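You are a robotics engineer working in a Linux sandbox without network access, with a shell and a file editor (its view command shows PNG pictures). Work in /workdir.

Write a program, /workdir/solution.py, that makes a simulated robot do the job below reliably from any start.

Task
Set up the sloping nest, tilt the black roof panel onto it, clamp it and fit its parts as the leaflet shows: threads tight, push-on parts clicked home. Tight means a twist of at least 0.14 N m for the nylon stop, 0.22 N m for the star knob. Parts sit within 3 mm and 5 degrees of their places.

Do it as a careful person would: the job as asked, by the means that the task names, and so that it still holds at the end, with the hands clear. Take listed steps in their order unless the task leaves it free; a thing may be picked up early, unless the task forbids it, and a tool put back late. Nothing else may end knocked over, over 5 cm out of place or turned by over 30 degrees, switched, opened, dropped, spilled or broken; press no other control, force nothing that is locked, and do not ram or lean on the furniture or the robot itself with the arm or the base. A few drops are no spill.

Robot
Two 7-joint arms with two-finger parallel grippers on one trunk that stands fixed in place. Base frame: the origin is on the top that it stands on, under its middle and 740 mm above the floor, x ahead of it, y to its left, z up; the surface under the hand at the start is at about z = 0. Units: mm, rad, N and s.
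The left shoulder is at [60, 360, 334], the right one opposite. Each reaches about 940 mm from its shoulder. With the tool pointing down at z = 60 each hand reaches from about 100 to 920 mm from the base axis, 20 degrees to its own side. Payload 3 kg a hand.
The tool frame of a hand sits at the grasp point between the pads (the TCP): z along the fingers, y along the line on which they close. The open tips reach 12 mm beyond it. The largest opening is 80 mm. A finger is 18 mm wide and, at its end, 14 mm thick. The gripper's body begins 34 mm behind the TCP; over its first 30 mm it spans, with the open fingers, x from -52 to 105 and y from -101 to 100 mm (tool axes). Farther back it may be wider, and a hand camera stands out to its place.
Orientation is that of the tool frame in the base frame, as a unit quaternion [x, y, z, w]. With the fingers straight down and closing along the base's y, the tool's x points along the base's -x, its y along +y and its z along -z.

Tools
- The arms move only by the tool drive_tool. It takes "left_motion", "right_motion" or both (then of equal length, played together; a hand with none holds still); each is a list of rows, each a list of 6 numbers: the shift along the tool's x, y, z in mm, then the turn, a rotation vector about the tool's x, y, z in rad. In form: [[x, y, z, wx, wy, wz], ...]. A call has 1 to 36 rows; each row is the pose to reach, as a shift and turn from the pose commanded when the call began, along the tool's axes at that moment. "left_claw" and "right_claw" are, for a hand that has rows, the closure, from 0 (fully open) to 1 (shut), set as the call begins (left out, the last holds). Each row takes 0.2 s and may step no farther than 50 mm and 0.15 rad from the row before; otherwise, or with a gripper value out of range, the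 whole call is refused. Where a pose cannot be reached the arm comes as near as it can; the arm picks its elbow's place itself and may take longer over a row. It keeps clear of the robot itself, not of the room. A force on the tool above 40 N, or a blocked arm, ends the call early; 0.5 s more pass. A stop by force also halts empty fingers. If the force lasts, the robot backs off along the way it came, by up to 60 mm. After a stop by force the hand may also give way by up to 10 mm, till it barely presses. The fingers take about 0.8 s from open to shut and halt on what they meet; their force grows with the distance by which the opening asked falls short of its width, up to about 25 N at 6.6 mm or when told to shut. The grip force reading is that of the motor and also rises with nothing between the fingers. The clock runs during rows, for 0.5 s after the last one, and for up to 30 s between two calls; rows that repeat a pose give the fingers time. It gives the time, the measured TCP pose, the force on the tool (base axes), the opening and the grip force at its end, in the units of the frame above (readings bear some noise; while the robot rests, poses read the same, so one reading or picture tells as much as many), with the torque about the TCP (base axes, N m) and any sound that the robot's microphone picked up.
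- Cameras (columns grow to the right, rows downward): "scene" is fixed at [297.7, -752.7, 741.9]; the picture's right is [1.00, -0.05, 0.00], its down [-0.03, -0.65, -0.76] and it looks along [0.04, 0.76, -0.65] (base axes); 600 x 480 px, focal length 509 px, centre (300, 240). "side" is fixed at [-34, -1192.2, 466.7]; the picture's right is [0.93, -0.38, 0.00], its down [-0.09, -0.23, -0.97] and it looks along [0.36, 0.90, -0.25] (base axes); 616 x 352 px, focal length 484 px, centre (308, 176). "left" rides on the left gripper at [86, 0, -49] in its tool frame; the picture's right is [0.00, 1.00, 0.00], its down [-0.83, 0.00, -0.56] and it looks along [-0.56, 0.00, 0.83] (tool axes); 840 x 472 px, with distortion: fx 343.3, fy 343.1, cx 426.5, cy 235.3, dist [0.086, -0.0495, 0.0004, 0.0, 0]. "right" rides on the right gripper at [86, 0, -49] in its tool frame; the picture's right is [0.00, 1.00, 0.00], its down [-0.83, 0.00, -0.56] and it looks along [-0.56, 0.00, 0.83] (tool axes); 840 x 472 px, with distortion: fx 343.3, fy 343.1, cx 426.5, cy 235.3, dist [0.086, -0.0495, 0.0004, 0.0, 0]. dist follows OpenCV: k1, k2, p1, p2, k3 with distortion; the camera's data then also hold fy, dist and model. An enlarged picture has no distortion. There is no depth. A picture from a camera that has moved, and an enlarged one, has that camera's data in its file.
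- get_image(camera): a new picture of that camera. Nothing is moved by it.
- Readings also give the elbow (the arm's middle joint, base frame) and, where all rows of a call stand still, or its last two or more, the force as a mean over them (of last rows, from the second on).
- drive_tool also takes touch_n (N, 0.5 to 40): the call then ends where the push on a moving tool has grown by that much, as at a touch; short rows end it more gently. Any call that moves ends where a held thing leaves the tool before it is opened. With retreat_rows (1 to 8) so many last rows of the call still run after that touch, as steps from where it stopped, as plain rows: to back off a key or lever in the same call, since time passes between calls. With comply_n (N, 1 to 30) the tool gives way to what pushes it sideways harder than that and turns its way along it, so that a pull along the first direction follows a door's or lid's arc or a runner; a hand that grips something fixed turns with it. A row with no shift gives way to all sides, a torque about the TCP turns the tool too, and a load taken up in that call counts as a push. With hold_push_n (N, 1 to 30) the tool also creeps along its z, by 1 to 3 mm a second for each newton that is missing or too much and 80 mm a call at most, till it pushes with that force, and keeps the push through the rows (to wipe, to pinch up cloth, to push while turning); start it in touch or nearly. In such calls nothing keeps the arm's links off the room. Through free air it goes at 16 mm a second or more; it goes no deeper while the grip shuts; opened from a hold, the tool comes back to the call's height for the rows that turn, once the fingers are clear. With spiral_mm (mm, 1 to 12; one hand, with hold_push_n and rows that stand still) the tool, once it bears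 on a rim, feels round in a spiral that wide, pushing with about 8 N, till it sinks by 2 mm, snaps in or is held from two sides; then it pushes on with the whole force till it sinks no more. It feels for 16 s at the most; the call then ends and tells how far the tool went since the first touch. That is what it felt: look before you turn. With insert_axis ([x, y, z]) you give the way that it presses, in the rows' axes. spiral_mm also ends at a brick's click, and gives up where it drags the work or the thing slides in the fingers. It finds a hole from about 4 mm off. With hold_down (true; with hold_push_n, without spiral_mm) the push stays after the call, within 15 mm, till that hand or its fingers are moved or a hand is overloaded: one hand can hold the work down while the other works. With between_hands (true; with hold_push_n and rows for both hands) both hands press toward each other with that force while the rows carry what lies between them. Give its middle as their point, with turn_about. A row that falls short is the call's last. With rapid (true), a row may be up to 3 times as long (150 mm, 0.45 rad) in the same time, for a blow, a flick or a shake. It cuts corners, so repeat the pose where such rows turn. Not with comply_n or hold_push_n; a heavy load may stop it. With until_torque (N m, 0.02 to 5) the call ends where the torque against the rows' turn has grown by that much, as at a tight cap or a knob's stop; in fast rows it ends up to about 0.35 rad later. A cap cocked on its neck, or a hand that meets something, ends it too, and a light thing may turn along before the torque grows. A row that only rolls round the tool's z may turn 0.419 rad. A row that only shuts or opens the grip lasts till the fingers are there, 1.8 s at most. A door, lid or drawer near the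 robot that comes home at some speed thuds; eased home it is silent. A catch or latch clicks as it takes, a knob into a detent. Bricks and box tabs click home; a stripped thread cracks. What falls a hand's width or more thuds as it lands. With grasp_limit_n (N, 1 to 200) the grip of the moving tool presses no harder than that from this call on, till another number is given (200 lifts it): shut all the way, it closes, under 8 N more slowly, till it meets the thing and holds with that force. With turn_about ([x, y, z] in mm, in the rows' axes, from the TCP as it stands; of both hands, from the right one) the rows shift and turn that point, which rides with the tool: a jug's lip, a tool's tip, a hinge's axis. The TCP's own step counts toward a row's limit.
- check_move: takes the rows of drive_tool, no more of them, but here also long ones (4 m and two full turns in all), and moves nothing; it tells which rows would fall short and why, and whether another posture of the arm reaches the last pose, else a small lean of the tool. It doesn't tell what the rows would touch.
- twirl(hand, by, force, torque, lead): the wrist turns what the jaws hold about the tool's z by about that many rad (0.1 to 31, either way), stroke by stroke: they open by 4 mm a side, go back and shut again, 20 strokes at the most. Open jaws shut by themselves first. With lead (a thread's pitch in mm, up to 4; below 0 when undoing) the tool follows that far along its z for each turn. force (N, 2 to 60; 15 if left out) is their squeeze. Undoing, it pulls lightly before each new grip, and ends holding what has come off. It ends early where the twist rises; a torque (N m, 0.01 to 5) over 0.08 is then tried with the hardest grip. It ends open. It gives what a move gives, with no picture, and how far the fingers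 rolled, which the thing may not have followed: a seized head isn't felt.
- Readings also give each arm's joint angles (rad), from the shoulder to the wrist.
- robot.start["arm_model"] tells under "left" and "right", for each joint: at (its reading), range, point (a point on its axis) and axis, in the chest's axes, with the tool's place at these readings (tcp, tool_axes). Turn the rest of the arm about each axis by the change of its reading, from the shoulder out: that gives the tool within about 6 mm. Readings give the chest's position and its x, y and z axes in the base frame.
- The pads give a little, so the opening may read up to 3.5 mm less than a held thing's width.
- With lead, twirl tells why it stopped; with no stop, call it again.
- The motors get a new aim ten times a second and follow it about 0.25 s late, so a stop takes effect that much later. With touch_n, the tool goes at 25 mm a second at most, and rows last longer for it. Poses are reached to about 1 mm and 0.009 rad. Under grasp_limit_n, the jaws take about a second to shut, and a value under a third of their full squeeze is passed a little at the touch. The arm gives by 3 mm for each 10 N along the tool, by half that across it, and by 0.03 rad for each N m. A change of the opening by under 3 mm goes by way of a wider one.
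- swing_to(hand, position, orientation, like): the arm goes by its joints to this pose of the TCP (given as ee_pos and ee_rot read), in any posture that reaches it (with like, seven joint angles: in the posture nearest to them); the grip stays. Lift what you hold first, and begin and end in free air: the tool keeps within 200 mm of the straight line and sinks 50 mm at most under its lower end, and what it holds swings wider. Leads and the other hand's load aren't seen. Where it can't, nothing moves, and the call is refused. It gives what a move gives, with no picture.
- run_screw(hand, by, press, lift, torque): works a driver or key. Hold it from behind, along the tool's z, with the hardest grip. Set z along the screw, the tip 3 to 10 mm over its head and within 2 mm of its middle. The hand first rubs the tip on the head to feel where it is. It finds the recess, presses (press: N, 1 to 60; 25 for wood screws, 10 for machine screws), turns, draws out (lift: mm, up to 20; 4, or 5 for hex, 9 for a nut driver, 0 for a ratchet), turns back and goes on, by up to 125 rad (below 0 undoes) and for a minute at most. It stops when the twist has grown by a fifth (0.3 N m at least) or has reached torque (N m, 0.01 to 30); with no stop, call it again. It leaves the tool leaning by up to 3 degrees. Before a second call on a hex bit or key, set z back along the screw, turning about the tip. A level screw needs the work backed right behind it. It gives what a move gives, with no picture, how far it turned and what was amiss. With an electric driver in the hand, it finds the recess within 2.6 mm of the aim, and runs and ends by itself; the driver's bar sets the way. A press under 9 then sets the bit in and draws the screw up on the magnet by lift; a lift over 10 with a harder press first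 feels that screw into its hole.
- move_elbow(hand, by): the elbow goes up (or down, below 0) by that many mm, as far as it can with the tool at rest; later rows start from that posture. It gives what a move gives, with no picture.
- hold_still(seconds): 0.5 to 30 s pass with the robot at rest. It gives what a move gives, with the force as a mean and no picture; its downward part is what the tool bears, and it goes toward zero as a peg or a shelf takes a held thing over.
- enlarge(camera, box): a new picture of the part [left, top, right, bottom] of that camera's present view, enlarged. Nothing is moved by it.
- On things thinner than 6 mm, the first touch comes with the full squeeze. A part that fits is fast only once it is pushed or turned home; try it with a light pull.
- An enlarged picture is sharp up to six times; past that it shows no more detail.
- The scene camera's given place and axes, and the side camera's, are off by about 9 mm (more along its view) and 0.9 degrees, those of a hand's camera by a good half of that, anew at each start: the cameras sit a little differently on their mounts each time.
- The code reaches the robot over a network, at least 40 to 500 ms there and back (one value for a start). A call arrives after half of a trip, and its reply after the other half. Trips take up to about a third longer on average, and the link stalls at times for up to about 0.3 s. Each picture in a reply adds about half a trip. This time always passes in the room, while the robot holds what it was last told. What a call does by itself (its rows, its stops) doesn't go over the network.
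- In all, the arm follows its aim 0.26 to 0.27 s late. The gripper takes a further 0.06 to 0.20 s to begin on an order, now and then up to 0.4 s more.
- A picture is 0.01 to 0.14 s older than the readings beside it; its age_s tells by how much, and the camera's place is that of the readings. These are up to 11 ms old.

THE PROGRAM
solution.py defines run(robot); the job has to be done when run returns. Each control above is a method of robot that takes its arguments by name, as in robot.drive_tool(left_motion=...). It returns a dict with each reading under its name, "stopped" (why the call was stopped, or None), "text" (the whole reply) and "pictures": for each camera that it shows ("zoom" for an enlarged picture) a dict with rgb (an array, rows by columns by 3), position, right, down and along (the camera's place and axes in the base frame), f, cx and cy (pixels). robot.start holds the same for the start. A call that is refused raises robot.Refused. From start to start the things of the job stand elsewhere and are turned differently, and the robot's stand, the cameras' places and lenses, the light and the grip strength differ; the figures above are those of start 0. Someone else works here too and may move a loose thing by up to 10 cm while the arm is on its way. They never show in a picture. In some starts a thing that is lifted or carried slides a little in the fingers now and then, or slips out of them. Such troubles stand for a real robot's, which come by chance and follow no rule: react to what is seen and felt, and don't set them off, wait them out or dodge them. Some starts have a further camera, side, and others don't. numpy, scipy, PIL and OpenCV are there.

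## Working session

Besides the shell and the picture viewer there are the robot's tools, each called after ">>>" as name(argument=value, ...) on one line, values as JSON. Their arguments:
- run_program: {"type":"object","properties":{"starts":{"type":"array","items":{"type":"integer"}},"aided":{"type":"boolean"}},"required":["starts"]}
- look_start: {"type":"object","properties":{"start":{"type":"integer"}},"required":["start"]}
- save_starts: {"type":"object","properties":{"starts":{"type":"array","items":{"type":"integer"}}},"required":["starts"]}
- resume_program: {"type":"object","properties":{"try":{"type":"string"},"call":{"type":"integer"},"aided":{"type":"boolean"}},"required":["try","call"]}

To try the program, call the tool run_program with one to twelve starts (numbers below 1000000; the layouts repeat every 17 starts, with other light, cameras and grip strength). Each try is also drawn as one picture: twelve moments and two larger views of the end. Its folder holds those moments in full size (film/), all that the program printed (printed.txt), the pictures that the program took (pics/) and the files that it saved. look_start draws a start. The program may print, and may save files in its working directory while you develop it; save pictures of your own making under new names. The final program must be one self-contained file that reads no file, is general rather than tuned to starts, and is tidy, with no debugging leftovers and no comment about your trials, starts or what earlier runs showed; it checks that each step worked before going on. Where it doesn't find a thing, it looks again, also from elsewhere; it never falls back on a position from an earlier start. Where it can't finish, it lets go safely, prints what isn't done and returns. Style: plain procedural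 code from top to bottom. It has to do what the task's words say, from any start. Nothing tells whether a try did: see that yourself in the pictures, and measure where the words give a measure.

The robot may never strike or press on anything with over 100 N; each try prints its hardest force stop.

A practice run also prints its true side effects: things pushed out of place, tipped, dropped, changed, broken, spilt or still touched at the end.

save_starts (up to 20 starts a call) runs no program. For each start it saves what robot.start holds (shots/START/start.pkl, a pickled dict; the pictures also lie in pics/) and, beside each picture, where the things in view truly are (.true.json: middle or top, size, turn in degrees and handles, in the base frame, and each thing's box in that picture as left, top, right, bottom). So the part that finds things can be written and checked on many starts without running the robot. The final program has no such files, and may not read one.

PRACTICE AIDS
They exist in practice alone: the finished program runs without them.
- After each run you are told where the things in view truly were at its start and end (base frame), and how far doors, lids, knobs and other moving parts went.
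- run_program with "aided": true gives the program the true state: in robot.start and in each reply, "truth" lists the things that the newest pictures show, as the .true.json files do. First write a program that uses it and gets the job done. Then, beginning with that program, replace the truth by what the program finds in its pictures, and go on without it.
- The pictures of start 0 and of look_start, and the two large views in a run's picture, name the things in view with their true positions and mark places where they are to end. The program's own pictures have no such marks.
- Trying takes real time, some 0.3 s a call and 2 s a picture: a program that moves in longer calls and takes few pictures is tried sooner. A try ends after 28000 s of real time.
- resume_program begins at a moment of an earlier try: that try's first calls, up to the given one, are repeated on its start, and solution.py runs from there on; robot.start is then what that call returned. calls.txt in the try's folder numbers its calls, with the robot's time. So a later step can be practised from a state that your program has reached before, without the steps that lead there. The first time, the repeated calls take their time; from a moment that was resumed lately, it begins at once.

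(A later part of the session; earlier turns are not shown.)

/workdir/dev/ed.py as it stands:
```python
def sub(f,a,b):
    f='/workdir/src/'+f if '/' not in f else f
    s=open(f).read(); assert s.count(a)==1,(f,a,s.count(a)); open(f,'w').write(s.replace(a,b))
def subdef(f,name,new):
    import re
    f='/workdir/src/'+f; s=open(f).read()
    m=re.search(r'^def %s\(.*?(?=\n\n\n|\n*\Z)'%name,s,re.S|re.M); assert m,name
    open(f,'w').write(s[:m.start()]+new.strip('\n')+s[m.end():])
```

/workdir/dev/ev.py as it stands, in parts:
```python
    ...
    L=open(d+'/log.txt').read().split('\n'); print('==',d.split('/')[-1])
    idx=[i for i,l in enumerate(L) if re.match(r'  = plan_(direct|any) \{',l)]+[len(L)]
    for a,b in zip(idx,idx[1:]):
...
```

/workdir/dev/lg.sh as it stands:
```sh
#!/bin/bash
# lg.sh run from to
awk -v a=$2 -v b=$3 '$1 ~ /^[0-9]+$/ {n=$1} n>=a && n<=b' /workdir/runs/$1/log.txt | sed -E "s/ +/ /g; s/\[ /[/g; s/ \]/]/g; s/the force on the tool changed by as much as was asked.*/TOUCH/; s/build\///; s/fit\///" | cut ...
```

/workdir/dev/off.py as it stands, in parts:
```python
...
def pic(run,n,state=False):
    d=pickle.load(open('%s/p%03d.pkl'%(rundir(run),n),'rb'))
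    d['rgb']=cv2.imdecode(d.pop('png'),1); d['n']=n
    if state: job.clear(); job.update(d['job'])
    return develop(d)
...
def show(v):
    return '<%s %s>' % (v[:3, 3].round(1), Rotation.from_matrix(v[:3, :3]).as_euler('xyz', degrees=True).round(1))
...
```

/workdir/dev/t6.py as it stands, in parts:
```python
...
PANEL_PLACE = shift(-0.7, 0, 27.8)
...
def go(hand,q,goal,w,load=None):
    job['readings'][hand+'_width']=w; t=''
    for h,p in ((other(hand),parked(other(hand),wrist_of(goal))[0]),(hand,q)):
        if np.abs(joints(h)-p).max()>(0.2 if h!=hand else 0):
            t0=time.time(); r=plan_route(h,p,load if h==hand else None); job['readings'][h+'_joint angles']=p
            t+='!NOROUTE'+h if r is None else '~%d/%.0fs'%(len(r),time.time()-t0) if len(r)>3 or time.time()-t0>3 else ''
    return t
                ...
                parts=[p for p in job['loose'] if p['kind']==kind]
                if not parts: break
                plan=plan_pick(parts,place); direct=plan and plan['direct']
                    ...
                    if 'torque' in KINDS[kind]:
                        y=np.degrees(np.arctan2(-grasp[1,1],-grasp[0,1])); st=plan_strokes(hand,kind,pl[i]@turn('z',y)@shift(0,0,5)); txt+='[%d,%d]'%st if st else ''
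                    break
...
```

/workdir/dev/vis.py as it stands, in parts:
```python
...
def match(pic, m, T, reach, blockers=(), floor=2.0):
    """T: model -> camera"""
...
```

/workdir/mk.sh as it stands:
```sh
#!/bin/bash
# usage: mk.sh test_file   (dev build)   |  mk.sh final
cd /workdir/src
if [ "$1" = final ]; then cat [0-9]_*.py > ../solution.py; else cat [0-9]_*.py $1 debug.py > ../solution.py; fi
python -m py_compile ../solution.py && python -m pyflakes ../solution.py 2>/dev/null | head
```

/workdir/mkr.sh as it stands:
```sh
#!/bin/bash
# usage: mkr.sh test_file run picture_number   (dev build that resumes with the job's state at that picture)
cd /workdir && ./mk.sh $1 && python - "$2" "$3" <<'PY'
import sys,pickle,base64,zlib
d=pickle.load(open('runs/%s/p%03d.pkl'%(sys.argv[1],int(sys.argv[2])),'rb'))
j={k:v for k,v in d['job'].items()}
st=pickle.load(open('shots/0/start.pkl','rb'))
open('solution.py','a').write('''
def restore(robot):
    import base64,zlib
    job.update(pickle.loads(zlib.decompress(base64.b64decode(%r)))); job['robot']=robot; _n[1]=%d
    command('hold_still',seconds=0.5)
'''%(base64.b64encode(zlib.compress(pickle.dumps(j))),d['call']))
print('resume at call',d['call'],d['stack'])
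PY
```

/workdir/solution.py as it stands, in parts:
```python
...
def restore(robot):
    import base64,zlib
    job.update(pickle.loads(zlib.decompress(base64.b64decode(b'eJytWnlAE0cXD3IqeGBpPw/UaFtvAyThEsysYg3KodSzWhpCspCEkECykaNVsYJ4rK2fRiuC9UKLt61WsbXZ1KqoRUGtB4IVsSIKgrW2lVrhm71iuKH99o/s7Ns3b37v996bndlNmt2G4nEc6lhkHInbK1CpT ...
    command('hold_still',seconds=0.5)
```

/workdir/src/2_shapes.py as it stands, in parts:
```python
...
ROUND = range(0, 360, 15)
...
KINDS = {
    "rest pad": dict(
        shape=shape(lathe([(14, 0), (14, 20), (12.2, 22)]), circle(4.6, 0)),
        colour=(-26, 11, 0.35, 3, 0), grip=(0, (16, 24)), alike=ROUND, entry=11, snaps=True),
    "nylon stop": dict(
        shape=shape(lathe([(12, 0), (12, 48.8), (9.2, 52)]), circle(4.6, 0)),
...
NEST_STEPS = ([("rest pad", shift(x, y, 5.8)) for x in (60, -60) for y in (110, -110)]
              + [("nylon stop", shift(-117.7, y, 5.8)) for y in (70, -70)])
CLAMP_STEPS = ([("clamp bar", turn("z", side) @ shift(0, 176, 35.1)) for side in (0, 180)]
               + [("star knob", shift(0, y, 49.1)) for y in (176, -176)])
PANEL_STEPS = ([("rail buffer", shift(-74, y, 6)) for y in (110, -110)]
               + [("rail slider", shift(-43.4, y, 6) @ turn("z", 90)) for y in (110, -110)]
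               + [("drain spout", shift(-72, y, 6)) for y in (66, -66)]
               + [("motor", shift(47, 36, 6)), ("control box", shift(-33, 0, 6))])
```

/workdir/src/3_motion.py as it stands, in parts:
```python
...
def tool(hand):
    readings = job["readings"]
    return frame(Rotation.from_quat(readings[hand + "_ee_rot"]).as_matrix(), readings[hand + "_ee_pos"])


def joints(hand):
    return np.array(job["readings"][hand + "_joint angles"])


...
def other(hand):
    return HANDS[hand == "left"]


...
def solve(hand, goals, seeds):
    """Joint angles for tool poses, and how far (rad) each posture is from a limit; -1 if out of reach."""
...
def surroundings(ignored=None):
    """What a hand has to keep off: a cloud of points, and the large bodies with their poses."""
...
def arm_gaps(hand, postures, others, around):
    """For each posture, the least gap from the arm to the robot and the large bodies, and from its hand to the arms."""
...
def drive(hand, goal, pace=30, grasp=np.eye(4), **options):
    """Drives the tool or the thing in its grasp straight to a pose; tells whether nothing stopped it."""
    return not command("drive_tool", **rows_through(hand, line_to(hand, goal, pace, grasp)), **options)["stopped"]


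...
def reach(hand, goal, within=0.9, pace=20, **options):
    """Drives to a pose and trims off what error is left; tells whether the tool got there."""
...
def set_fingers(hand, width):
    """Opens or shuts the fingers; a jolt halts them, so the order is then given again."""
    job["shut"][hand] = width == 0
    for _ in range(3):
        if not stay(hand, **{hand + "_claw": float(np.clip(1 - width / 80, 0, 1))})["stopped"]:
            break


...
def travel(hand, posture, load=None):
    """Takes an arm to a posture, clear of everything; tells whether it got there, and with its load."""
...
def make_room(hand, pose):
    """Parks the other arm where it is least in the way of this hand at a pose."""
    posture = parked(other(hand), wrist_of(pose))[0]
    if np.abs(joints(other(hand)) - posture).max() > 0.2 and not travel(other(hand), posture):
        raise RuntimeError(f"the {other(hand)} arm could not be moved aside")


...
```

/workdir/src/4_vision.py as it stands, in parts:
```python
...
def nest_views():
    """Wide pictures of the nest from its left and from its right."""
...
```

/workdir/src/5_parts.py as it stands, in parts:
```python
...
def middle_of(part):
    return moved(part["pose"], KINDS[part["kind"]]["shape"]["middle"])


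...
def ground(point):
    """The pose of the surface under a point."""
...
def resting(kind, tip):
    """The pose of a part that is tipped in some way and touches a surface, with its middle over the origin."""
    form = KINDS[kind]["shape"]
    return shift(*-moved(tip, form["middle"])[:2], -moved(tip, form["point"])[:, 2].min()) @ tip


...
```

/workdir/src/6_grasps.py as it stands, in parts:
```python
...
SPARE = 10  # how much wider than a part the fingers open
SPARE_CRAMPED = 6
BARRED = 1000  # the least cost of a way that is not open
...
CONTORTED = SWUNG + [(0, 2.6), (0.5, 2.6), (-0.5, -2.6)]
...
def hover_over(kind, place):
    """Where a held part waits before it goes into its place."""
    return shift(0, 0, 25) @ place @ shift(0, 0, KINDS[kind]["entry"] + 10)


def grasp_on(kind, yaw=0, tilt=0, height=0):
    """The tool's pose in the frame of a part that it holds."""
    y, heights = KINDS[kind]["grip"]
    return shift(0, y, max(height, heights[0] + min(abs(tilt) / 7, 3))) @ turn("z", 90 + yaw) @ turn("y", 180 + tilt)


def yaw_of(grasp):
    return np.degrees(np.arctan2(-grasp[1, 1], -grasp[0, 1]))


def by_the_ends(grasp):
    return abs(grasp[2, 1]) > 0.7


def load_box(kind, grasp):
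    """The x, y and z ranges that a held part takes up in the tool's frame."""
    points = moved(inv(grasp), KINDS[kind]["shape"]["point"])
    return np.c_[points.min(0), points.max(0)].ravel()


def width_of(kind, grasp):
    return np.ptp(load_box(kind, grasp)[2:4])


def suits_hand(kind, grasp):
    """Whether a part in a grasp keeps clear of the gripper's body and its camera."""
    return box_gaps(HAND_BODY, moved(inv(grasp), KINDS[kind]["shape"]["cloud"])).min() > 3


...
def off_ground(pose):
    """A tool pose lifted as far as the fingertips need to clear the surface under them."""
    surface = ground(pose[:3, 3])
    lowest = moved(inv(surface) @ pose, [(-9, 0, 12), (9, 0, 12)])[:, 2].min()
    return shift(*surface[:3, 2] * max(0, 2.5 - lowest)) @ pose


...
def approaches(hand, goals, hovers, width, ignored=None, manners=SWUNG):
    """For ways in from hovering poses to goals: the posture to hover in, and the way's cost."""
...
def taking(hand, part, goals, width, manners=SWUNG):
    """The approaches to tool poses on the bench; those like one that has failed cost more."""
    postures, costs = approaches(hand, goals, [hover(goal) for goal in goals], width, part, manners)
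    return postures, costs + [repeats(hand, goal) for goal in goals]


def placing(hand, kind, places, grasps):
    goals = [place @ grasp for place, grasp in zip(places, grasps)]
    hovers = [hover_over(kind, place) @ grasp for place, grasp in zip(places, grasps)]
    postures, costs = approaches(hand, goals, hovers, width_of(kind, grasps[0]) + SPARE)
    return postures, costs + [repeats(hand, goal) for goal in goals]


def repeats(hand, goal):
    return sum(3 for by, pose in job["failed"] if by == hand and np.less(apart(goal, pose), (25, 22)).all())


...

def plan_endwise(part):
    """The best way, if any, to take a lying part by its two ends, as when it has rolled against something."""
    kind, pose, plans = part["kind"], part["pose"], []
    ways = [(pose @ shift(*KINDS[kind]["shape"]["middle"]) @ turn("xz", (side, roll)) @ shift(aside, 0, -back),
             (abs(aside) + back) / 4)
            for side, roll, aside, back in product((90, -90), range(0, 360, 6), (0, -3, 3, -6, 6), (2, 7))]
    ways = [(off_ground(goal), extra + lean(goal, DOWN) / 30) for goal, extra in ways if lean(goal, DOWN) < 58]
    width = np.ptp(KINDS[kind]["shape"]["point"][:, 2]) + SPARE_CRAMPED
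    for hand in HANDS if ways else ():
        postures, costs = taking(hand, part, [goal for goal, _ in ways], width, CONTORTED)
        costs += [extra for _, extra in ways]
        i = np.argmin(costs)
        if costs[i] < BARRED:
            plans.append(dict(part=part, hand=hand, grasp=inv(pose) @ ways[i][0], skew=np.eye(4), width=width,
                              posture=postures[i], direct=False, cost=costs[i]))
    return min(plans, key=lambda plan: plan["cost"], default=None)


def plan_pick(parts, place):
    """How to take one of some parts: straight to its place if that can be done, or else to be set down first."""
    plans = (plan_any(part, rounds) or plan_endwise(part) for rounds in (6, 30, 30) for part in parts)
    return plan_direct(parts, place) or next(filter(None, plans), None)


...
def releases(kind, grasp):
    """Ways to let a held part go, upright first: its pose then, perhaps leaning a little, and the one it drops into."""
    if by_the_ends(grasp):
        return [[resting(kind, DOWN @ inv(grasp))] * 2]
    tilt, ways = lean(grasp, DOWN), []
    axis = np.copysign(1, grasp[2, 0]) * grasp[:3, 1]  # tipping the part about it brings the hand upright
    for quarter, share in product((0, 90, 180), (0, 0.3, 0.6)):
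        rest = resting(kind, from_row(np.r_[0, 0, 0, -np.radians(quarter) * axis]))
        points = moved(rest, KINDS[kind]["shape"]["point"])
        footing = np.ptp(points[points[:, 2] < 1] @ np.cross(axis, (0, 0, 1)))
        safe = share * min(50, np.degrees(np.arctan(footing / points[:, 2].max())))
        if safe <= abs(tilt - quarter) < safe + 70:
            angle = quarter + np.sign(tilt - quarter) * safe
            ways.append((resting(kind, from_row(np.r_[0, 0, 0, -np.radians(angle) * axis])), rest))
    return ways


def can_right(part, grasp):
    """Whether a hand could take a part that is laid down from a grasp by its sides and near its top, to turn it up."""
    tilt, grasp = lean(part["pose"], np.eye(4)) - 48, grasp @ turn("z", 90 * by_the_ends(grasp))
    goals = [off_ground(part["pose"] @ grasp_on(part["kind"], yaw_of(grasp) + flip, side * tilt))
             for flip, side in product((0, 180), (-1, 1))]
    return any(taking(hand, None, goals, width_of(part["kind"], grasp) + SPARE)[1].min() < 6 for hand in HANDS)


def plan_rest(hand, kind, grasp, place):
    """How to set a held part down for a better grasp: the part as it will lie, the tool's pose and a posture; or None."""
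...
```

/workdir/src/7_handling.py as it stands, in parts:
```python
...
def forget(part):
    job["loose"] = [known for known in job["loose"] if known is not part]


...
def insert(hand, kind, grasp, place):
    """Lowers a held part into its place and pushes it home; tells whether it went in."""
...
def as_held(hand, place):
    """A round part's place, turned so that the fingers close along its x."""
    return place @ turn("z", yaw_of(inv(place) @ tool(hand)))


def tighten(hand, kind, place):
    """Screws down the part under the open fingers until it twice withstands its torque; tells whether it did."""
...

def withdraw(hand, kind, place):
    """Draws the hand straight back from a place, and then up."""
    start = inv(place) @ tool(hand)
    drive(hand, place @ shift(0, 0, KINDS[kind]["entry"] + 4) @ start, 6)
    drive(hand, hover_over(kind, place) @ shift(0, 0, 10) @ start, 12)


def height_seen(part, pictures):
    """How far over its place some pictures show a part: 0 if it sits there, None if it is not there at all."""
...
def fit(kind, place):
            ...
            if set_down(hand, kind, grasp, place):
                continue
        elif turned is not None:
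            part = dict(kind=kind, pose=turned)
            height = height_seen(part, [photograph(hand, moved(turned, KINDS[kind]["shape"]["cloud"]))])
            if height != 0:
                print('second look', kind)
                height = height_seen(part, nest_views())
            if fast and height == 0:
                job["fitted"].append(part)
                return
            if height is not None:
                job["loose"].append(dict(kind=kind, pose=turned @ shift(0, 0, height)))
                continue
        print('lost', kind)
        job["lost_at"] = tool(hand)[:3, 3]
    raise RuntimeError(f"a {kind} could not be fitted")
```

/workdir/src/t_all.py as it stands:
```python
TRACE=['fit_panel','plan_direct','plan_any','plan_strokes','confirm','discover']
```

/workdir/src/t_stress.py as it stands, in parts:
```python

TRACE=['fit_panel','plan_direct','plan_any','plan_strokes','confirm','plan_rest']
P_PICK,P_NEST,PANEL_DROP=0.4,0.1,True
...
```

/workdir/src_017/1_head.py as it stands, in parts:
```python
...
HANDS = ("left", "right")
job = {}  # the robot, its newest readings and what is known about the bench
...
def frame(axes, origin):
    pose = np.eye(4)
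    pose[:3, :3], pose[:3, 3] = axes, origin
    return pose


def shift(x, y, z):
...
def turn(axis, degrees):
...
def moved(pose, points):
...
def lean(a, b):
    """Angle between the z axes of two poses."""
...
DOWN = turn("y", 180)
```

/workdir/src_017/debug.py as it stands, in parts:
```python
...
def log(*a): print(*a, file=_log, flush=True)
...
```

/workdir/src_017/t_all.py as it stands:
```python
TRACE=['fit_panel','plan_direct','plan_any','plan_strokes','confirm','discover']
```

```bash
cd /workdir && cat > dev/t21.py <<'EOF'
"""RUN:PIC:kind  plan the recovery of a loose part from a saved state"""
exec(open('/workdir/dev/t6.py').read().split("#MAIN")[0])
for a in sys.argv[1:]:
    run,n,kind=a.split(':'); pic(run,int(n),True)
    job['failed']=[]
    place=[job['nest']@(PANEL_PLACE if (k,p) in [] else np.eye(4))@p for k,p in NEST_STEPS+CLAMP_STEPS if k==kind]
    place=place[-1] if place else [job['nest']@PANEL_PLACE@p for k,p in PANEL_STEPS if k==kind][-1]
    txt=a; t0=time.time()
    for k in range(6):
        parts=[p for p in job['loose'] if p['kind']==kind]
        txt+=show(parts[0]['pose'])
        plan=plan_pick(parts,place)
        if not plan: txt+='NOPICK'; break
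        part,hand,grasp,q=(plan[k] for k in ('part','hand','grasp','posture'))
        txt+=go(hand,q,part['pose']@grasp,plan['width']); forget(part)
        txt+=' '+hand[0].upper()+'%.0f'%(lean(grasp,DOWN)*np.sign(grasp[2,0]))+'w%.0f(%.0f)'%(plan['width'],plan['cost'])+'E'*int(by_the_ends(grasp))
        if plan['direct']: txt+=' ok'; break
        rest=plan_rest(hand,kind,grasp,place)
        if not rest: txt+='NOREST'; break
        txt+=go(hand,rest[2],rest[1],30,load_box(kind,grasp))
        txt+='>%.0f/%.0f'%(lean(rest[0]['pose'],np.eye(4)),lean(rest[1]@inv(grasp),np.eye(4))); job['loose'].append(rest[0])
    print(txt,job['nest'][:2,3],'%.0fs'%(time.time()-t0))
EOF
python dev/t21.py "018_start13:32:rest pad" "018_start2:32:rest pad"; dev/lg.sh 018_start13 790 810 200; dev/lg.sh 018_start3 640 680 200 | grep -v swing
```

```text
018_start13:32:rest pad<[125.9  67.9  14. ] [-176.3   90.   167.2]> R90w28(4)E>90/90<[169. 160.  14.] [90. 72. 90.]> R-46w34(4)>0/15<[180.  -40.    0.1] [  0.   0. -90.]> L-0w38(4) ok [430.05 100.42] 18s
018_start2:32:rest pad<[296.5 202.8  14. ] [ 2.1 90.  43.6]>NOPICK [430.51  49.77] 25s
791 PIC 118 fit/pick/pick
 confirm rail slider 0.39 0.26
 = confirm None 0.2s
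792 2149.4 look/make_room/travel/swing l [249.4 -292.8 300.1] F [-0.2 1.1 -0.8] M [-0.01 0. -0.02] w 22.1 0.1 
793 2152.1 make_room/travel/swing/swing l [679.8 347.9 525.8] F [0.6 0.7 -0.1] M [0.03 0.03 -0.01] w 22.1 0.0 
794 2155.3 look/make_room/travel/swing l [237.4 947.7 318.8] F [0.2 -0.4 0.9] M [-0. 0. 0.02] w 22.1 0.0 
795 2157.6 look/travel/swing/swing r [406.3 -620.2 400.] F [0.7 0.8 -0.3] M [-0.01 0. 0.] w 80.0 0.0 
796 2159.7 look_down/look/travel/swing r [310.2 -378. 270.5] F [0.9 0.2 1.] M [0.02 -0.01 0.01] w 80.0 0.1 
797 2160.7 look_down/look/set_fingers/stay r {'right_claw': 0.0} [310.3 -378. 270.9] F [0.4 -0.2 -0.4] M [0.01 0.02 -0.02] w 80.0 0.1 
798 PIC 119 survey/survey/look_down/look
 SURVEY ['rail slider'] 1s [('{rail slider <[267.4 -378.4 -0.] [0. 0. 88.6]>}', np.float64(0.62))]
 TRUTH [{'centre': [365.0, 211.0, 135.0], 'size': [16.0, 44.0, 36.0], 'yaw': 90.0, 'tilt': 30}, {'centre': [267.0, -389.0, 8.0], 'size': [16.0, 44.0, 36.0], 'yaw': 88.0, 'tilt': 95}]
 = plan_direct None 3.0s
 = plan_any {{rail slider <[267.4 -378.4 -0.] [0. 0. 88.6]>} left cost 4.4 grasp <[0. 1.5 35.5] [180. -35.6 90.]> q[1.13 1.1 0.01 1. 0.71 1.24 0.73]} 7.7s
799 2175.3 make_room/travel/swing/swing r [414.8 -616.2 361.] F [-0.8 -0. -0.4] M [-0.02 0.02 0.] w 80.0 0.0 
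800 2177.8 pick/make_room/travel/swing r [236.4 -948.2 318.2] F [-0.3 -0.3 0.5] M [0.03 0.02 -0.02] w 80.0 0.1 
801 2179.6 pick/pick/set_fingers/stay l {'left_claw': 0.72} [236.9 947.7 319.1] F [-0.3 -0.2 -0.3] M [-0.01 0.02 -0.] w 22.1 0.1 
802 2182.2 pick/travel/swing/swing l [748.9 285.7 526.8] F [0.4 -0.5 -0.1] M [0.02 0.02 0.] w 22.1 0.0 
803 2184.8 pick/pick/travel/swing l [283. -372.8 98.2] F [0.3 -0.7 0.2] M [0.04 0.04 0.02] w 22.1 0.1 
805 PIC 120 fit/pick/pick
 confirm rail slider 0.34 0.37
 = confirm None 0.2s
 GAVE UP a rail slider could not be fitted
806 2188.2 stand_clear/travel/swing/swing l [748.9 286.2 527.9] F [0.4 -0.4 -0.] M [-0.04 0.01 -0.01] w 22.1 0.0 
807 2191.6 stand_clear/travel/swing l [237.4 948.1 319.3] F [-0.4 0.9 -0.1] M [0.02 -0. -0.03] w 22.1 0.2 
808 2192.6 stand_clear/travel/swing r [236.6 -948.2 318.7] F [-0.5 -0.7 0.5] M [-0.05 -0.03 0.05] w 80.0 0.0 
809 2195.2 look/travel/swing/swing r [413.9 -617.3 365.9] F [-0.5 -0.7 0.9] M [0.04 0.01 -0.01] w 80.0 0.1 
810 2197.6 look_down/look/travel/swing r [310.4 -378.6 270.] F [0.5 0. -0.7] M [0.01 -0.04 0.03] w 80.0 0.2 
641 1553.9 look_down/look/set_fingers/stay l {'left_claw': 0.0} [261.5 -22.4 216.7] F [-0.3 0.2 -0.6] M [-0.02 0.01 -0.01] w 79.5 0.0 
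642 PIC 99 survey/survey/look_down/look
647 1566.1 look_down/look/set_fingers/stay r {'right_claw': 0.0} [261.6 -282.7 217.] F [-0.5 0.5 0.8] M [0.04 -0.02 0.04] w 79.5 0.2 
648 PIC 100 survey/survey/look_down/look
650 1569.4 look_down/look/set_fingers/stay r {'right_claw': 0.0} [431.6 -292.6 217.3] F [-0.2 0.5 0.5] M [0.03 0.01 -0.02] w 79.5 0.1 
651 PIC 101 survey/survey/look_down/look
653 1572.7 look_down/look/set_fingers/stay r {'right_claw': 0.0} [582. -242.7 217.4] F [1. 0.2 -0.4] M [-0.02 0.02 0.] w 79.5 0.1 
654 PIC 102 survey/survey/look_down/look
659 1587.0 look_down/look/set_fingers/stay l {'left_claw': 0.0} [243.2 449.9 311.2] F [-0. 0.3 -0.9] M [0.03 0.02 -0.01] w 79.5 0.1 
660 PIC 103 survey/survey/look_down/look
662 1590.4 look_down/look/set_fingers/stay l {'left_claw': 0.0} [413.1 570.1 310.3] F [0.7 0.2 -0.2] M [-0. 0.01 -0.] w 79.5 0.1 
663 PIC 104 survey/survey/look_down/look
665 1594.0 look_down/look/set_fingers/stay l {'left_claw': 0.0} [603.4 529.6 310.3] F [-0.4 0.2 -0.3] M [-0.01 0.02 -0.01] w 79.5 0.1 
666 PIC 105 survey/survey/look_down/look
669 1599.5 look_down/look/set_fingers/stay l {'left_claw': 0.0} [173.2 150. 310.5] F [-0.6 -0.4 -0.3] M [0.04 0.02 0.01] w 79.5 0.0 
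670 PIC 106 survey/survey/look_down/look
675 1611.1 look_down/look/set_fingers/stay r {'right_claw': 0.0} [413.4 -429.8 310.6] F [-0.9 0.6 -0.1] M [-0.01 0.01 0.01] w 79.5 0.0 
676 PIC 107 survey/survey/look_down/look
678 1614.8 look_down/look/set_fingers/stay r {'right_claw': 0.0} [679.2 -286.3 310.5] F [0.2 -0.2 0.6] M [0.01 -0.03 -0.02] w 79.5 0.0 
679 PIC 108 survey/survey/look_down/look
 SURVEY ['star knob'] 8s []
 TRUTH [{'centre': [-790.0, 880.0, -724.0], 'size': [35.0, 32.0, 29.0], 'yaw': 55.0, 'tilt': 90}, {'centre': [398.0, 326.0, 167.0], 'size': [35.0, 32.0, 29.0], 'yaw': -169.0, 'tilt': 30}]
 GAVE UP a star knob was not found
```

```bash
cd /workdir && cat > /tmp/e3.py <<'EOF'
import sys; sys.path.insert(0,'/workdir/dev')
from ed import *
subdef('6_grasps.py','plan_endwise','''
def plan_askew(part):
    """The best way, if any, to take a part by its ends or corners, as when it has rolled against something."""
    kind, best, least = part["kind"], None, BARRED
    middle = frame(ground(middle_of(part))[:3, :3], middle_of(part))
    for heading, hand in product(range(0, 180, 10), HANDS):
        ways = np.array(list(product((0, 180), range(-45, 46, 15), (0, -4, 4), (2, 6))))
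        goals = [off_ground(middle @ turn("yz", (180 + tilt, heading + flip)) @ shift(aside, 0, -back))
                 for flip, tilt, aside, back in ways]
        grasps = inv(part["pose"]) @ goals
        width = width_of(kind, grasps[0]) + SPARE_CRAMPED
        if width <= 80:
            postures, costs = taking(hand, part, goals, width, CONTORTED)
            costs += np.abs(ways) @ (0, 0.04, 0.3, 0.2) + width / 5 + [BARRED * (not suits_hand(kind, g)) for g in grasps]
            i = np.argmin(costs)
            if costs[i] < least:
                least = costs[i]
                best = dict(part=part, hand=hand, grasp=grasps[i], skew=np.eye(4), width=width, posture=postures[i],
                            direct=False, cost=least)
    return best
''')
sub('6_grasps.py','plan_endwise(part) for','plan_askew(part) for')
sub('6_grasps.py','''    if by_the_ends(grasp):
        return [[resting(kind, DOWN @ inv(grasp))] * 2]
''','''    if askew(grasp):
        poses = [resting(kind, turn("y", 180 + tilt) @ inv(grasp)) for tilt in (0, -15, 15, -30, 30, -45, 45)]
        return [[min(poses, key=lambda pose: round(moved(pose, KINDS[kind]["shape"]["middle"])[2]))] * 2]
''')
sub('6_grasps.py','''def by_the_ends(grasp):
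    return abs(grasp[2, 1]) > 0.7
''','''def askew(grasp):
    """Whether the fingers hold a part otherwise than by its sides."""
    return abs(grasp[2, 1]) > 0.15
''')
subdef('6_grasps.py','can_right','''
def can_right(part, grasp):
    """Whether a hand could take a part that is laid down from a grasp by its sides and near its top, to turn it up."""
    tilt, (up_x, up_y) = lean(part["pose"], np.eye(4)) - 48, part["pose"][2, :2]
    yaw = np.degrees(np.arctan2(up_x, -up_y)) if askew(grasp) else yaw_of(grasp)
    grasps = [grasp_on(part["kind"], yaw + flip, side * tilt) for flip, side in product((0, 180), (-1, 1))]
    goals, width = [off_ground(part["pose"] @ grasp) for grasp in grasps], width_of(part["kind"], grasps[0]) + SPARE
    return any(taking(hand, None, goals, width)[1].min() < 6 for hand in HANDS)
''')
sub('7_handling.py','''def withdraw(hand, kind, place):''','''def retighten(hand, kind, place):
    """Brings an open hand to a threaded part that sits on its stud, and tightens it; tells whether it did."""
    grasp, places = grasp_on(kind), [place @ shift(0, 0, 25) @ turn("z", step) for step in ROUND]
    postures, costs = placing(hand, kind, places, [grasp] * len(places))
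    over = places[np.argmin(costs)] @ shift(0, 0, 25) @ grasp
    make_room(hand, over)
    set_fingers(hand, width_of(kind, grasp) + SPARE)
    if costs.min() >= BARRED or not travel(hand, postures[np.argmin(costs)]):
        return False
    tight = reach(hand, over) and drive(hand, over @ shift(0, 0, 43), 5, touch_n=6) and tighten(hand, kind, place)
    withdraw(hand, kind, place)
    return tight


def withdraw(hand, kind, place):''')
sub('7_handling.py','''            if fast and height == 0:
''','''            if height is not None and not fast and "torque" in KINDS[kind]:
                if not (retighten(other(hand), kind, turned) or retighten(hand, kind, turned)):
                    raise RuntimeError(f"a {kind} could not be tightened")
                fast, height = True, height_seen(part, nest_views())
            if fast and height == 0:
''')
EOF
python /tmp/e3.py; sed -i 's/by_the_ends/askew/' dev/t21.py; python dev/t21.py "018_start13:32:rest pad" "018_start2:32:rest pad"
```

```text
018_start13:32:rest pad<[125.9  67.9  14. ] [-176.3   90.   167.2]> R92w31(10)E>92/92<[169.1 161.2  14.5] [96.5 75.  90. ]> R-51w34(4)>0/15<[180.  -40.    0.1] [  0.   0. -90.]> L-0w38(4) ok [430.05 100.42] 23s
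018_start2:32:rest pad<[296.5 202.8  14. ] [ 2.1 90.  43.6]> R101w40(14)E>90/90<[191.8  72.7  14. ] [ 2.1 90.  43.6]> R-48w34(4)>0/15<[200.   80.    0.1] [  0.   0. -90.]> R-0w38(4) ok [430.51  49.77] 22s
```

```bash
cd /workdir && cat > src/t_x.py <<'EOF'
TRACE=['plan_strokes']
def run(robot):
    restore(robot)
    hand='left'; kind='star knob'; place=job['nest']@CLAMP_STEPS[2][1]
    set_fingers(hand,41.5); withdraw(hand,kind,place)
    print(retighten('right',kind,place)); print(retighten('left',kind,place))
EOF
./mkr.sh t_x.py 018_start2 70
```

```text
resume at call 474 fit/fit/fasten/in_hand
```

>>> resume_program(try="018_start2", call=484)

```text
start 2: the program ran to its end; ended at 1283 s after 25 calls; force stops 1, the hardest at 40 N; side effects: none; picture: runs/020_start2/film.png
truly, at the start (base frame, mm): black roof panel middle [395.0, 405.0, 46.0], turned 0.0 degrees; clamp bar middle [187.0, -177.0, 7.0], turned -100.0 degrees; rail slider middle [376.0, -323.0, 18.0], turned -103.0 degrees; clamp bar middle [191.0, -254.0, 7.0], turned -82.0 degrees; rail slider middle [298.0, -379.0, 18.0], turned -101.0 degrees; rest pad middle [295.0, 88.0, 11.0], turned -78.0 degrees; rest pad middle [267.0, 242.0, 11.0], turned -66.0 degrees; rest pad middle [210.0, 144.0, 11.0], turned -81.0 degrees; rest pad middle [259.0, 37.0, 11.0], turned -71.0 degrees; nylon stop middle [254.0, -36.0, 26.0], turned -57.0 degrees; nylon stop middle [197.0, -43.0, 26.0], turned -80.0 degrees; star knob middle [220.0, -98.0, 15.0], turned -68.0 degrees; rail buffer middle [302.0, -144.0, 17.0], turned -92.0 degrees; drain spout middle [477.0, -174.0, 17.0], turned -64.0 degrees; star knob middle [301.0, -248.0, 15.0], turned -69.0 degrees; rail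 buffer middle [389.0, -278.0, 17.0], turned -125.0 degrees
truly, at the end (base frame, mm): black roof panel middle [411.0, 51.0, 145.0], turned -90.0 degrees; clamp bar middle [225.0, -180.0, 27.0], turned 78.0 degrees; rail slider middle [376.0, -323.0, 18.0], turned -103.0 degrees; clamp bar middle [408.0, -125.0, 148.0], turned -90.0 degrees; rail slider middle [298.0, -379.0, 18.0], turned -101.0 degrees; rest pad middle [304.0, 210.0, 14.0], turned 132.0 degrees; nylon stop middle [312.0, 120.0, 81.0], turned -25.0 degrees; nylon stop middle [177.0, 104.0, 12.0], turned -163.0 degrees; star knob middle [398.0, 226.0, 167.0], turned -89.0 degrees; rail buffer middle [302.0, -144.0, 17.0], turned -92.0 degrees; drain spout middle [477.0, -174.0, 17.0], turned -64.0 degrees; rail buffer middle [389.0, -278.0, 17.0], turned -125.0 degrees; drain spout middle [377.0, -178.0, 17.0], turned -56.0 degrees; vent motor middle [589.0, -269.0, 17.0], turned -63.0 degrees; control unit middle [512.0, -372.0, 11.0], turned -86.0 degrees
True
False
```

```bash
cd /workdir; dev/lg.sh 020_start2 0 9999 260
```

```text
475 1078.3 restore r {'seconds': 0.5} [236.2 -948. 318.5] F [-0.1 0.1 0.9] M [0. 0. 0.] w 0.8 0.1 
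476 1079.5 set_fingers/stay l {'left_claw': 0.48} [391.3 225.8 179.] F [0.6 0. 0.2] M [0.02 -0.04 -0.01] w 41.7 0.0 
477 1080.8 withdraw/drive l [383. 226.2 193.1] F [-0.5 0. -0.8] M [-0.01 -0. -0.02] w 41.7 0.1 
478 1082.3 withdraw/drive l [375.3 225.2 232.] F [-0.3 -0. -0.6] M [-0. 0. -0.01] w 41.7 0.1 
479 1085.5 make_room/travel/swing/swing_once l [618.8 532. 458.7] F [-0.7 -0.5 -0.4] M [0.03 -0.02 0.02] w 41.7 0.0 
480 1089.1 make_room/travel/swing/swing_once l [243.8 944.5 295.5] F [-0.1 -0.6 -0.1] M [0.03 0.02 0.01] w 41.7 0.1 
481 1090.4 retighten/set_fingers/stay r {'right_claw': 0.48} [236.1 -948.1 318.5] F [-0.6 -0.6 0.5] M [0. 0.02 0.03] w 40.8 0.1 
482 1093.2 retighten/travel/swing/swing_once r [680.6 -427.9 477.1] F [0.2 0.2 0.3] M [-0.02 0.01 -0.] w 40.8 0.0 
483 1096.3 retighten/travel/swing/swing_once r [371. 225.6 242.9] F [0.4 -0.2 -0.1] M [0. -0.01 -0.01] w 40.8 0.1 
484 1098.2 retighten/reach/drive r [367. 225.7 219.8] F [0.1 -0. -0.5] M [-0.02 -0.02 0.] w 40.8 0.1 
485 1099.1 retighten/reach/drive r [368.5 226.4 219.9] F [0.3 -0.3 0.4] M [-0.04 0.02 -0.] w 40.8 0.1 
486 1101.6 retighten/drive r {'touch_n': 6} [390.4 225.7 182.3] F [-0.2 -0. -1.1] M [-0.01 -0.01 0.03] w 40.8 0.1 
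 = plan_strokes None 0.1s
487 1102.6 retighten/tighten/reach/drive r [390.3 225.8 183.8] F [-0.2 0.1 -1.] M [0. -0.04 -0.02] w 40.8 0.1 
488 1155.1 retighten/tighten r {'by': 12.57, 'force': 20, 'torque': 0.3, 'lead': 1.25} [390.2 225.8 180.4] F [0. -0.5 -0.] M [0.01 -0.01 -0.] w 51.0 0.1 ['fingers rolled: 12.566', 'strokes: 5']
 h twirl <[-0.6 -0.6 4.8] [0.3 -0.2 -0.5]>
489 1156.0 retighten/tighten/reach/drive r [390.4 225.7 181.4] F [-0.3 -0.6 0.9] M [-0.02 -0. 0.02] w 51.0 0.1 
490 1207.8 retighten/tighten r {'by': 12.57, 'force': 20, 'torque': 0.3, 'lead': 1.25} [392. 226.3 179.] F [-0.6 0.6 -0.6] M [0.03 -0. -0.01] w 50.8 0.1 ['fingers rolled: 12.566', 'strokes: 5']
 h twirl <[-0.7 0.5 2.7] [0.5 0.5 0.]>
491 1208.7 retighten/tighten/reach/drive r [391.6 226.7 179.9] F [0.2 0.3 -0.1] M [-0.04 0.01 0.02] w 50.8 0.1 
492 1258.2 retighten/tighten r {'by': 12.57, 'force': 20, 'torque': 0.3, 'lead': 1.25} [391.6 226.1 178.3] F [1.3 -0.5 0.3] M [-0.02 0.02 0.04] w 51.0 0.1 ['fingers rolled: 8.343', 'strokes: 6', 'stopped: the twist at the wrist rose to the torque asked for']
 h twirl <[-0.8 -0.4 2.3] [0.1 -0.1 89.4]>
493 1259.1 retighten/tighten/reach/drive r [393.6 225.4 177.] F [-0.3 0.5 0.] M [-0. 0.02 0.] w 51.0 0.0 
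494 1271.5 retighten/tighten r {'by': 0.5, 'force': 20, 'torque': 0.3, 'lead': 1.25} [392.4 225.9 177.] F [0.6 0.4 0.1] M [-0.02 -0.01 -0.03] w 52.7 0.0 ['fingers rolled: 0.017', 'strokes: 2', 'stopped: the twist at the wrist rose to the torque asked for']
 h twirl <[-0.7 0.6 0.8] [-0.2 0.5 -4.2]>
495 1272.9 retighten/withdraw/drive r [384.6 225.4 190.9] F [-0.7 0.6 0.8] M [-0.01 0.04 -0.06] w 52.7 0.0 
496 1274.4 retighten/withdraw/drive r [375.6 226.1 229.8] F [-1. 0.1 0.6] M [-0.03 -0.03 0.01] w 52.7 0.1 
497 1277.8 make_room/travel/swing/swing_once r [685.2 -429.1 469.2] F [0.7 -0.7 0.] M [0.02 0. 0.02] w 52.7 0.0 
498 1281.2 make_room/travel/swing/swing_once r [236.3 -947.9 318.4] F [-1. 0.2 0.1] M [-0.03 -0.01 -0.] w 52.7 0.1 
499 1282.8 retighten/set_fingers/stay l {'left_claw': 0.48} [241.9 945.1 295.3] F [-0.4 0.7 0.7] M [0.01 0.01 0.01] w 41.7 0.1 
```

```bash
cd /workdir && cat > /tmp/a.py <<'EOF'
exec(open('/workdir/dev/t6.py').read().split("#MAIN")[0])
for run in ['014_start0','016_start0','017_start107','018_start2','018_start13','017_start114','017_start106','017_start111','017_start7','017_start116']:
    L=open('/workdir/runs/%s/log.txt'%run).read().split('\n'); last=None; done=set()
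    for l in L:
        m=re.match(r'\d+ PIC (\d+) .*in_hand',l)
        if m: last=int(m.group(1))
        if "'torque': 0.3" in l and last not in done:
            done.add(last); p=pic(run,last,True); h=p['hand']; q=joints(h); arm=job['arm'][h]
            k=min((job['nest']@pl for kk,pl in CLAMP_STEPS[2:]),key=lambda pl:norm(pl[:3,3]-tool(h)[:3,3]))
            g=as_held(h,k)@shift(0,0,4)@grasp_on('star knob'); q2,s=solve(h,[g],[q])
            print(run,h,k[:3,3].round(),q2[0],s, 'room',arm_gaps(h,q2,joints(other(h)),surroundings()))
print(arm['low'],arm['high'])
EOF
python /tmp/a.py
```

```text
014_start0 left [405. 226. 155.] [-0.36 -0.22  1.18  2.79  2.   -0.2   1.43] [0.25] room [118.81]
014_start0 left [ 406. -126.  155.] [ 0.99  0.27  0.04  2.2  -0.91  0.58  0.21] [0.84] room [144.7]
016_start0 left [405. 226. 155.] [-0.35 -0.22  1.18  2.79  2.   -0.2   1.43] [0.25] room [118.5]
016_start0 left [ 406. -126.  155.] [ 0.99  0.27  0.04  2.2  -0.91  0.58  0.21] [0.84] room [145.79]
017_start107 left [405. 226. 155.] [-0.37 -0.22  1.2   2.78  2.04 -0.2   1.38] [0.26] room [119.19]
017_start107 left [ 405. -126.  155.] [ 1.    0.27  0.03  2.2  -0.91  0.58  1.25] [0.82] room [145.46]
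018_start2 left [406. 226. 155.] [-0.39 -0.23  1.21  2.78  2.05 -0.19  1.38] [0.26] room [119.13]
018_start2 right [ 406. -126.  155.] [ 0.53 -0.19  0.02  2.8  -1.32  0.27  0.23] [0.23] room [119.89]
018_start13 left [405. 276. 155.] [-0.3  -0.28  0.96  2.83  2.15 -0.12  1.14] [0.21] room [112.97]
018_start13 left [406. -76. 155.] [ 0.96  0.17 -0.    2.34 -0.97  0.52 -1.86] [0.69] room [145.81]
017_start114 left [406. 276. 155.] [-0.29 -0.28  0.96  2.83  2.14 -0.12  1.15] [0.21] room [113.35]
017_start114 left [406. -76. 155.] [ 1.02  0.17 -0.06  2.34 -0.96  0.51  1.27] [0.69] room [145.51]
017_start106 right [355. 276. 155.] [ 1.24  0.56 -0.    1.73 -0.71  0.8   1.21] [0.87] room [69.31]
017_start106 left [355. -76. 155.] [ 0.99  0.11  0.06  2.42 -0.98  0.56 -1.78] [0.62] room [145.23]
017_start111 right [356. 276. 155.] [ 1.31  0.56 -0.08  1.74 -0.66  0.78 -3.01] [0.64] room [77.72]
017_start111 left [355. -76. 155.] [ 0.98  0.11  0.07  2.42 -0.98  0.56  1.36] [0.62] room [145.53]
017_start7 right [355. 376. 155.] [ 1.29  0.88  0.02  1.19 -0.62  1.02  0.05] [0.64] room [15.58]
017_start7 right [355.  24. 155.] [ 0.91  0.    0.07  2.56 -1.04  0.5  -0.72] [0.48] room [145.54]
017_start116 right [356. 375. 155.] [ 1.37  0.88 -0.12  1.2  -0.5   0.98 -3.14] [0.51] room [11.44]
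017_start116 left [356.  23. 155.] [ 0.83 -0.1   0.07  2.68 -1.11  0.44  0.33] [0.35] room [145.28]
[-2.86 -1.73 -2.86  0.1  -2.86 -0.58 -3.65] [2.86 1.73 2.86 3.04 2.86 3.12 2.08]
```

```bash
cd /workdir && cat > /tmp/e4.py <<'EOF'
import sys; sys.path.insert(0,'/workdir/dev')
from ed import *
subdef('6_grasps.py','placing','''
def placing(hand, kind, places, grasps):
    """The approaches to places with a part in some grasps; for a thread, a nearly straight wrist costs more."""
    goals = [place @ grasp for place, grasp in zip(places, grasps)]
    hovers = [hover_over(kind, place) @ grasp for place, grasp in zip(places, grasps)]
    postures, costs = approaches(hand, goals, hovers, width_of(kind, grasps[0]) + SPARE)
    if "torque" in KINDS[kind]:
        costs += 3 * (np.abs(postures[:, 5]) < 0.3)
    return postures, costs + [repeats(hand, goal) for goal in goals]
''')
EOF
python /tmp/e4.py; sed -i "s/if not re.fullmatch(r'...:(\[LR\]\\\\d\*)?',txt): out/if 'torque' in KINDS[kind] or not re.fullmatch(r'...:([LR]\\\\d*)?',txt): out/; s/txt+='\[%d,%d\]'%st if st else ''/txt+=('[%d,%d]'%st if st else '')+'q%.2f'%qs[i][5]/" dev/t6.py; grep -n "fullmatch\|q%.2f" dev/t6.py | cut -c1-150; (python dev/t6.py 0 1 2 3 4 5 6 7 8 > /tmp/t6a.txt 2>&1 & python dev/t6.py 9 10 11 12 13 14 15 16 > /tmp/t6b.txt 2>&1; wait); cat /tmp/t6a.txt /tmp/t6b.txt
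```

```text
42:                        y=np.degrees(np.arctan2(-grasp[1,1],-grasp[0,1])); st=plan_strokes(hand,kind,pl[i]@turn('z',y)@shift(0,0,5)); txt+=('[%d,%d
49:            if 'torque' in KINDS[kind] or not re.fullmatch(r'...:([LR]\d*)?',txt): out.append(txt)
Still running in the background as job /tmp/bash_jobs.1000/3069f26d3e77 (pid 6640).
```

```bash
cat /tmp/t6a.txt /tmp/t6b.txt
```

```text
0 [430.  50.] sto:Rq0.56 sto:Lq0.47 bar:R15f bar:L1>[181  40]R kno:L30[0,60]q0.84 kno:L15q1.00 49s
1 [380. 200.] pad:L3(12)f~4/1s>[ 400 -140]R pad:R4>[ 620 -140]R sto:R15[0,60]q0.72 sto:Rq0.61 bar:L30(9) kno:R15~4/1sq0.65 kno:Lq0.53 spo:R34>[ 320 -140]R15 90s
2 [430.  50.] sto:Rq0.56 sto:Lq0.47 bar:L24>[180  39]R kno:R15fq0.67 kno:Lq0.64 61s
3 [430. 150.] sto:Rq0.64 sto:Rq0.53 bar:R15(7) bar:L23>[180 -41]L kno:Rq0.94 kno:Lq0.52 spo:R30(9) 55s
4 [380. 100.] sto:Rq0.65 sto:Lq0.48 bar:R30(8) bar:R42>[ 559 -260]R kno:R15q1.08 kno:L30q0.70 54s
5 [430.  50.] sto:Rq0.56 sto:Lq0.47 bar:L2>[179  40]R bar:L50>[181  40]R kno:L30[0,60]q0.84 kno:Lq0.64 82s
6 [430. 150.] sto:Rq0.69 sto:R30q0.35 kno:R15q1.23 kno:L30q1.06 49s
7 [380. 200.] pad:R11>[ 500 -220]L pad:R29>[ 500 -220]R pad:L6(13)f~4/1s>[ 500 -220]R sto:R15[0,60]q0.72 sto:Rq0.61 kno:R30q0.81 kno:L15(7)q0.88 spo:R30f 139s
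8 [430. 150.] sto:Rq0.64 sto:Lq0.38 kno:Rq0.95 kno:Lq0.53 41s
9 [380. 100.] pad:R36>[ 480 -220]R sto:Rq0.66 sto:R30q1.10 bar:R15f kno:R15fq0.46 kno:Lq0.62 spo:R30(8) 59s
10 [380. 100.] sto:Rq0.65 sto:R15q0.72 bar:R30(8) bar:L11>[160   1]L kno:R15q1.08 kno:Lq0.62 48s
11 [430.  50.] sto:Lq0.33 sto:L30q1.08 kno:L30[0,60]q0.84 kno:Lq0.64 61s
12 [430. 100.] sto:R15q0.81 sto:L36>[200  60]Rq0.48 bar:L(9) kno:Rq0.85 kno:Lq0.58 spo:~4/0sR30 68s
13 [430. 100.] sto:Rq0.61 sto:Rq0.48 bar:R28>[179   0]R bar:L25>[179   1]L kno:L30[0,30]q0.83 kno:Lq0.58 55s
14 [380. 200.] pad:R30(8) pad:R18(8)>[440 -80]R sto:R15[0,60]q0.72 sto:Rq0.61 bar:R(8)~4/0s kno:R15q0.61 kno:Lq0.53 81s
15 [430. 100.] sto:Rq0.62 sto:Lq0.43 bar:L2>[180 -41]L kno:R15q0.72 kno:Lq0.58 spo:R15~4/1s 45s
16 [430.  50.] sto:Lq0.33 sto:Lq0.49 bar:R15f kno:R15fq0.67 kno:L30q1.15 49s
```

```bash
cd /workdir && cat > /tmp/e4.py <<'EOF'
import sys; sys.path.insert(0,'/workdir/dev')
from ed import *
subdef('6_grasps.py','placing','''
def placing(hand, kind, places, grasps):
    """The approaches to places with a part in some grasps; for a thread, a straight or cramped wrist costs more."""
    goals = [place @ grasp for place, grasp in zip(places, grasps)]
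    hovers = [hover_over(kind, place) @ grasp for place, grasp in zip(places, grasps)]
    postures, costs = approaches(hand, goals, hovers, width_of(kind, grasps[0]) + SPARE)
    if "torque" in KINDS[kind]:
        squared = [place @ grasp_on(kind, yaw_of(grasp)) for place, grasp in zip(places, grasps)]
        screwing, slack = solve(hand, squared, postures)
        costs += 3 * (np.abs(screwing[:, 5]) < 0.3) + 4 * (slack < 0.15)
    return postures, costs + [repeats(hand, goal) for goal in goals]
''')
EOF
python /tmp/e4.py; sed "s/^                if not parts: break/                if not parts: break\n                if 'torque' not in KINDS[kind]: forget(parts[0]); break/" dev/t6.py > dev/t6k.py; (python dev/t6k.py 0 1 2 3 4 5 6 7 8 > /tmp/t6a.txt 2>&1 & python dev/t6k.py 9 10 11 12 13 14 15 16 > /tmp/t6b.txt 2>&1; wait); cat /tmp/t6a.txt /tmp/t6b.txt
```

```text
0 [430.  50.] sto:Rq0.56 sto:Lq0.47 kno:R30q1.29 kno:L15q1.00 10s
1 [380. 200.] sto:R15[0,60]q0.72 sto:Rq0.61 kno:R15q0.65 kno:Lq0.53 7s
2 [430.  50.] sto:Rq0.56 sto:Lq0.47 kno:R15fq0.67 kno:Lq0.64 7s
3 [430. 150.] sto:Rq0.67 sto:Rq0.53 kno:Rq0.94 kno:Lq0.52 6s
4 [380. 100.] sto:Rq0.65 sto:Lq0.48 kno:R15q1.08 kno:L30q0.70 10s
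5 [430.  50.] sto:Rq0.56 sto:Lq0.47 kno:R30q1.24 kno:Lq0.64 9s
6 [430. 150.] sto:Rq0.69 sto:R30q0.95 kno:R15q1.23 kno:L30q1.06 19s
7 [380. 200.] sto:R15[0,60]q0.72 sto:Rq0.61 kno:R30q0.80 kno:L15(7)q0.88 12s
8 [430. 150.] sto:Rq0.67 sto:Lq0.38 kno:Rq0.95 kno:Lq0.53 4s
9 [380. 100.] sto:Rq0.66 sto:R30q1.10 kno:R15fq0.46 kno:Lq0.62 17s
10 [380. 100.] sto:Rq0.64 sto:R15q0.72 kno:R15q1.08 kno:Lq0.62 12s
11 [430.  50.] sto:Lq0.33 sto:L30q1.08 kno:R30q1.24 kno:Lq0.64 17s
12 [430. 100.] sto:R15q0.81 sto:L36>[200  60]Rq0.48 kno:Rq0.85 kno:Lq0.58 24s
13 [430. 100.] sto:Rq0.61 sto:Rq0.48 kno:R15q1.07 kno:Lq0.58 7s
14 [380. 200.] sto:R15[0,60]q0.72 sto:Rq0.61 kno:R15q0.61 kno:Lq0.53 7s
15 [430. 100.] sto:Rq0.61 sto:Lq0.43 kno:R15q0.72 kno:Lq0.58 6s
16 [430.  50.] sto:Lq0.33 sto:Lq0.49 kno:R15fq0.67 kno:L30q1.15 9s
```

```bash
cd /workdir && sed -i "s/'plan_any',/'plan_any','plan_askew',/" src/t_all.py src/t_stress.py && sed -i 's/plan_(direct|any)/plan_(direct|any|askew)/' dev/ev.py && ./mk.sh t_all.py && rm -rf src_021 && cp -r src src_021
```

```text
(no output)
```

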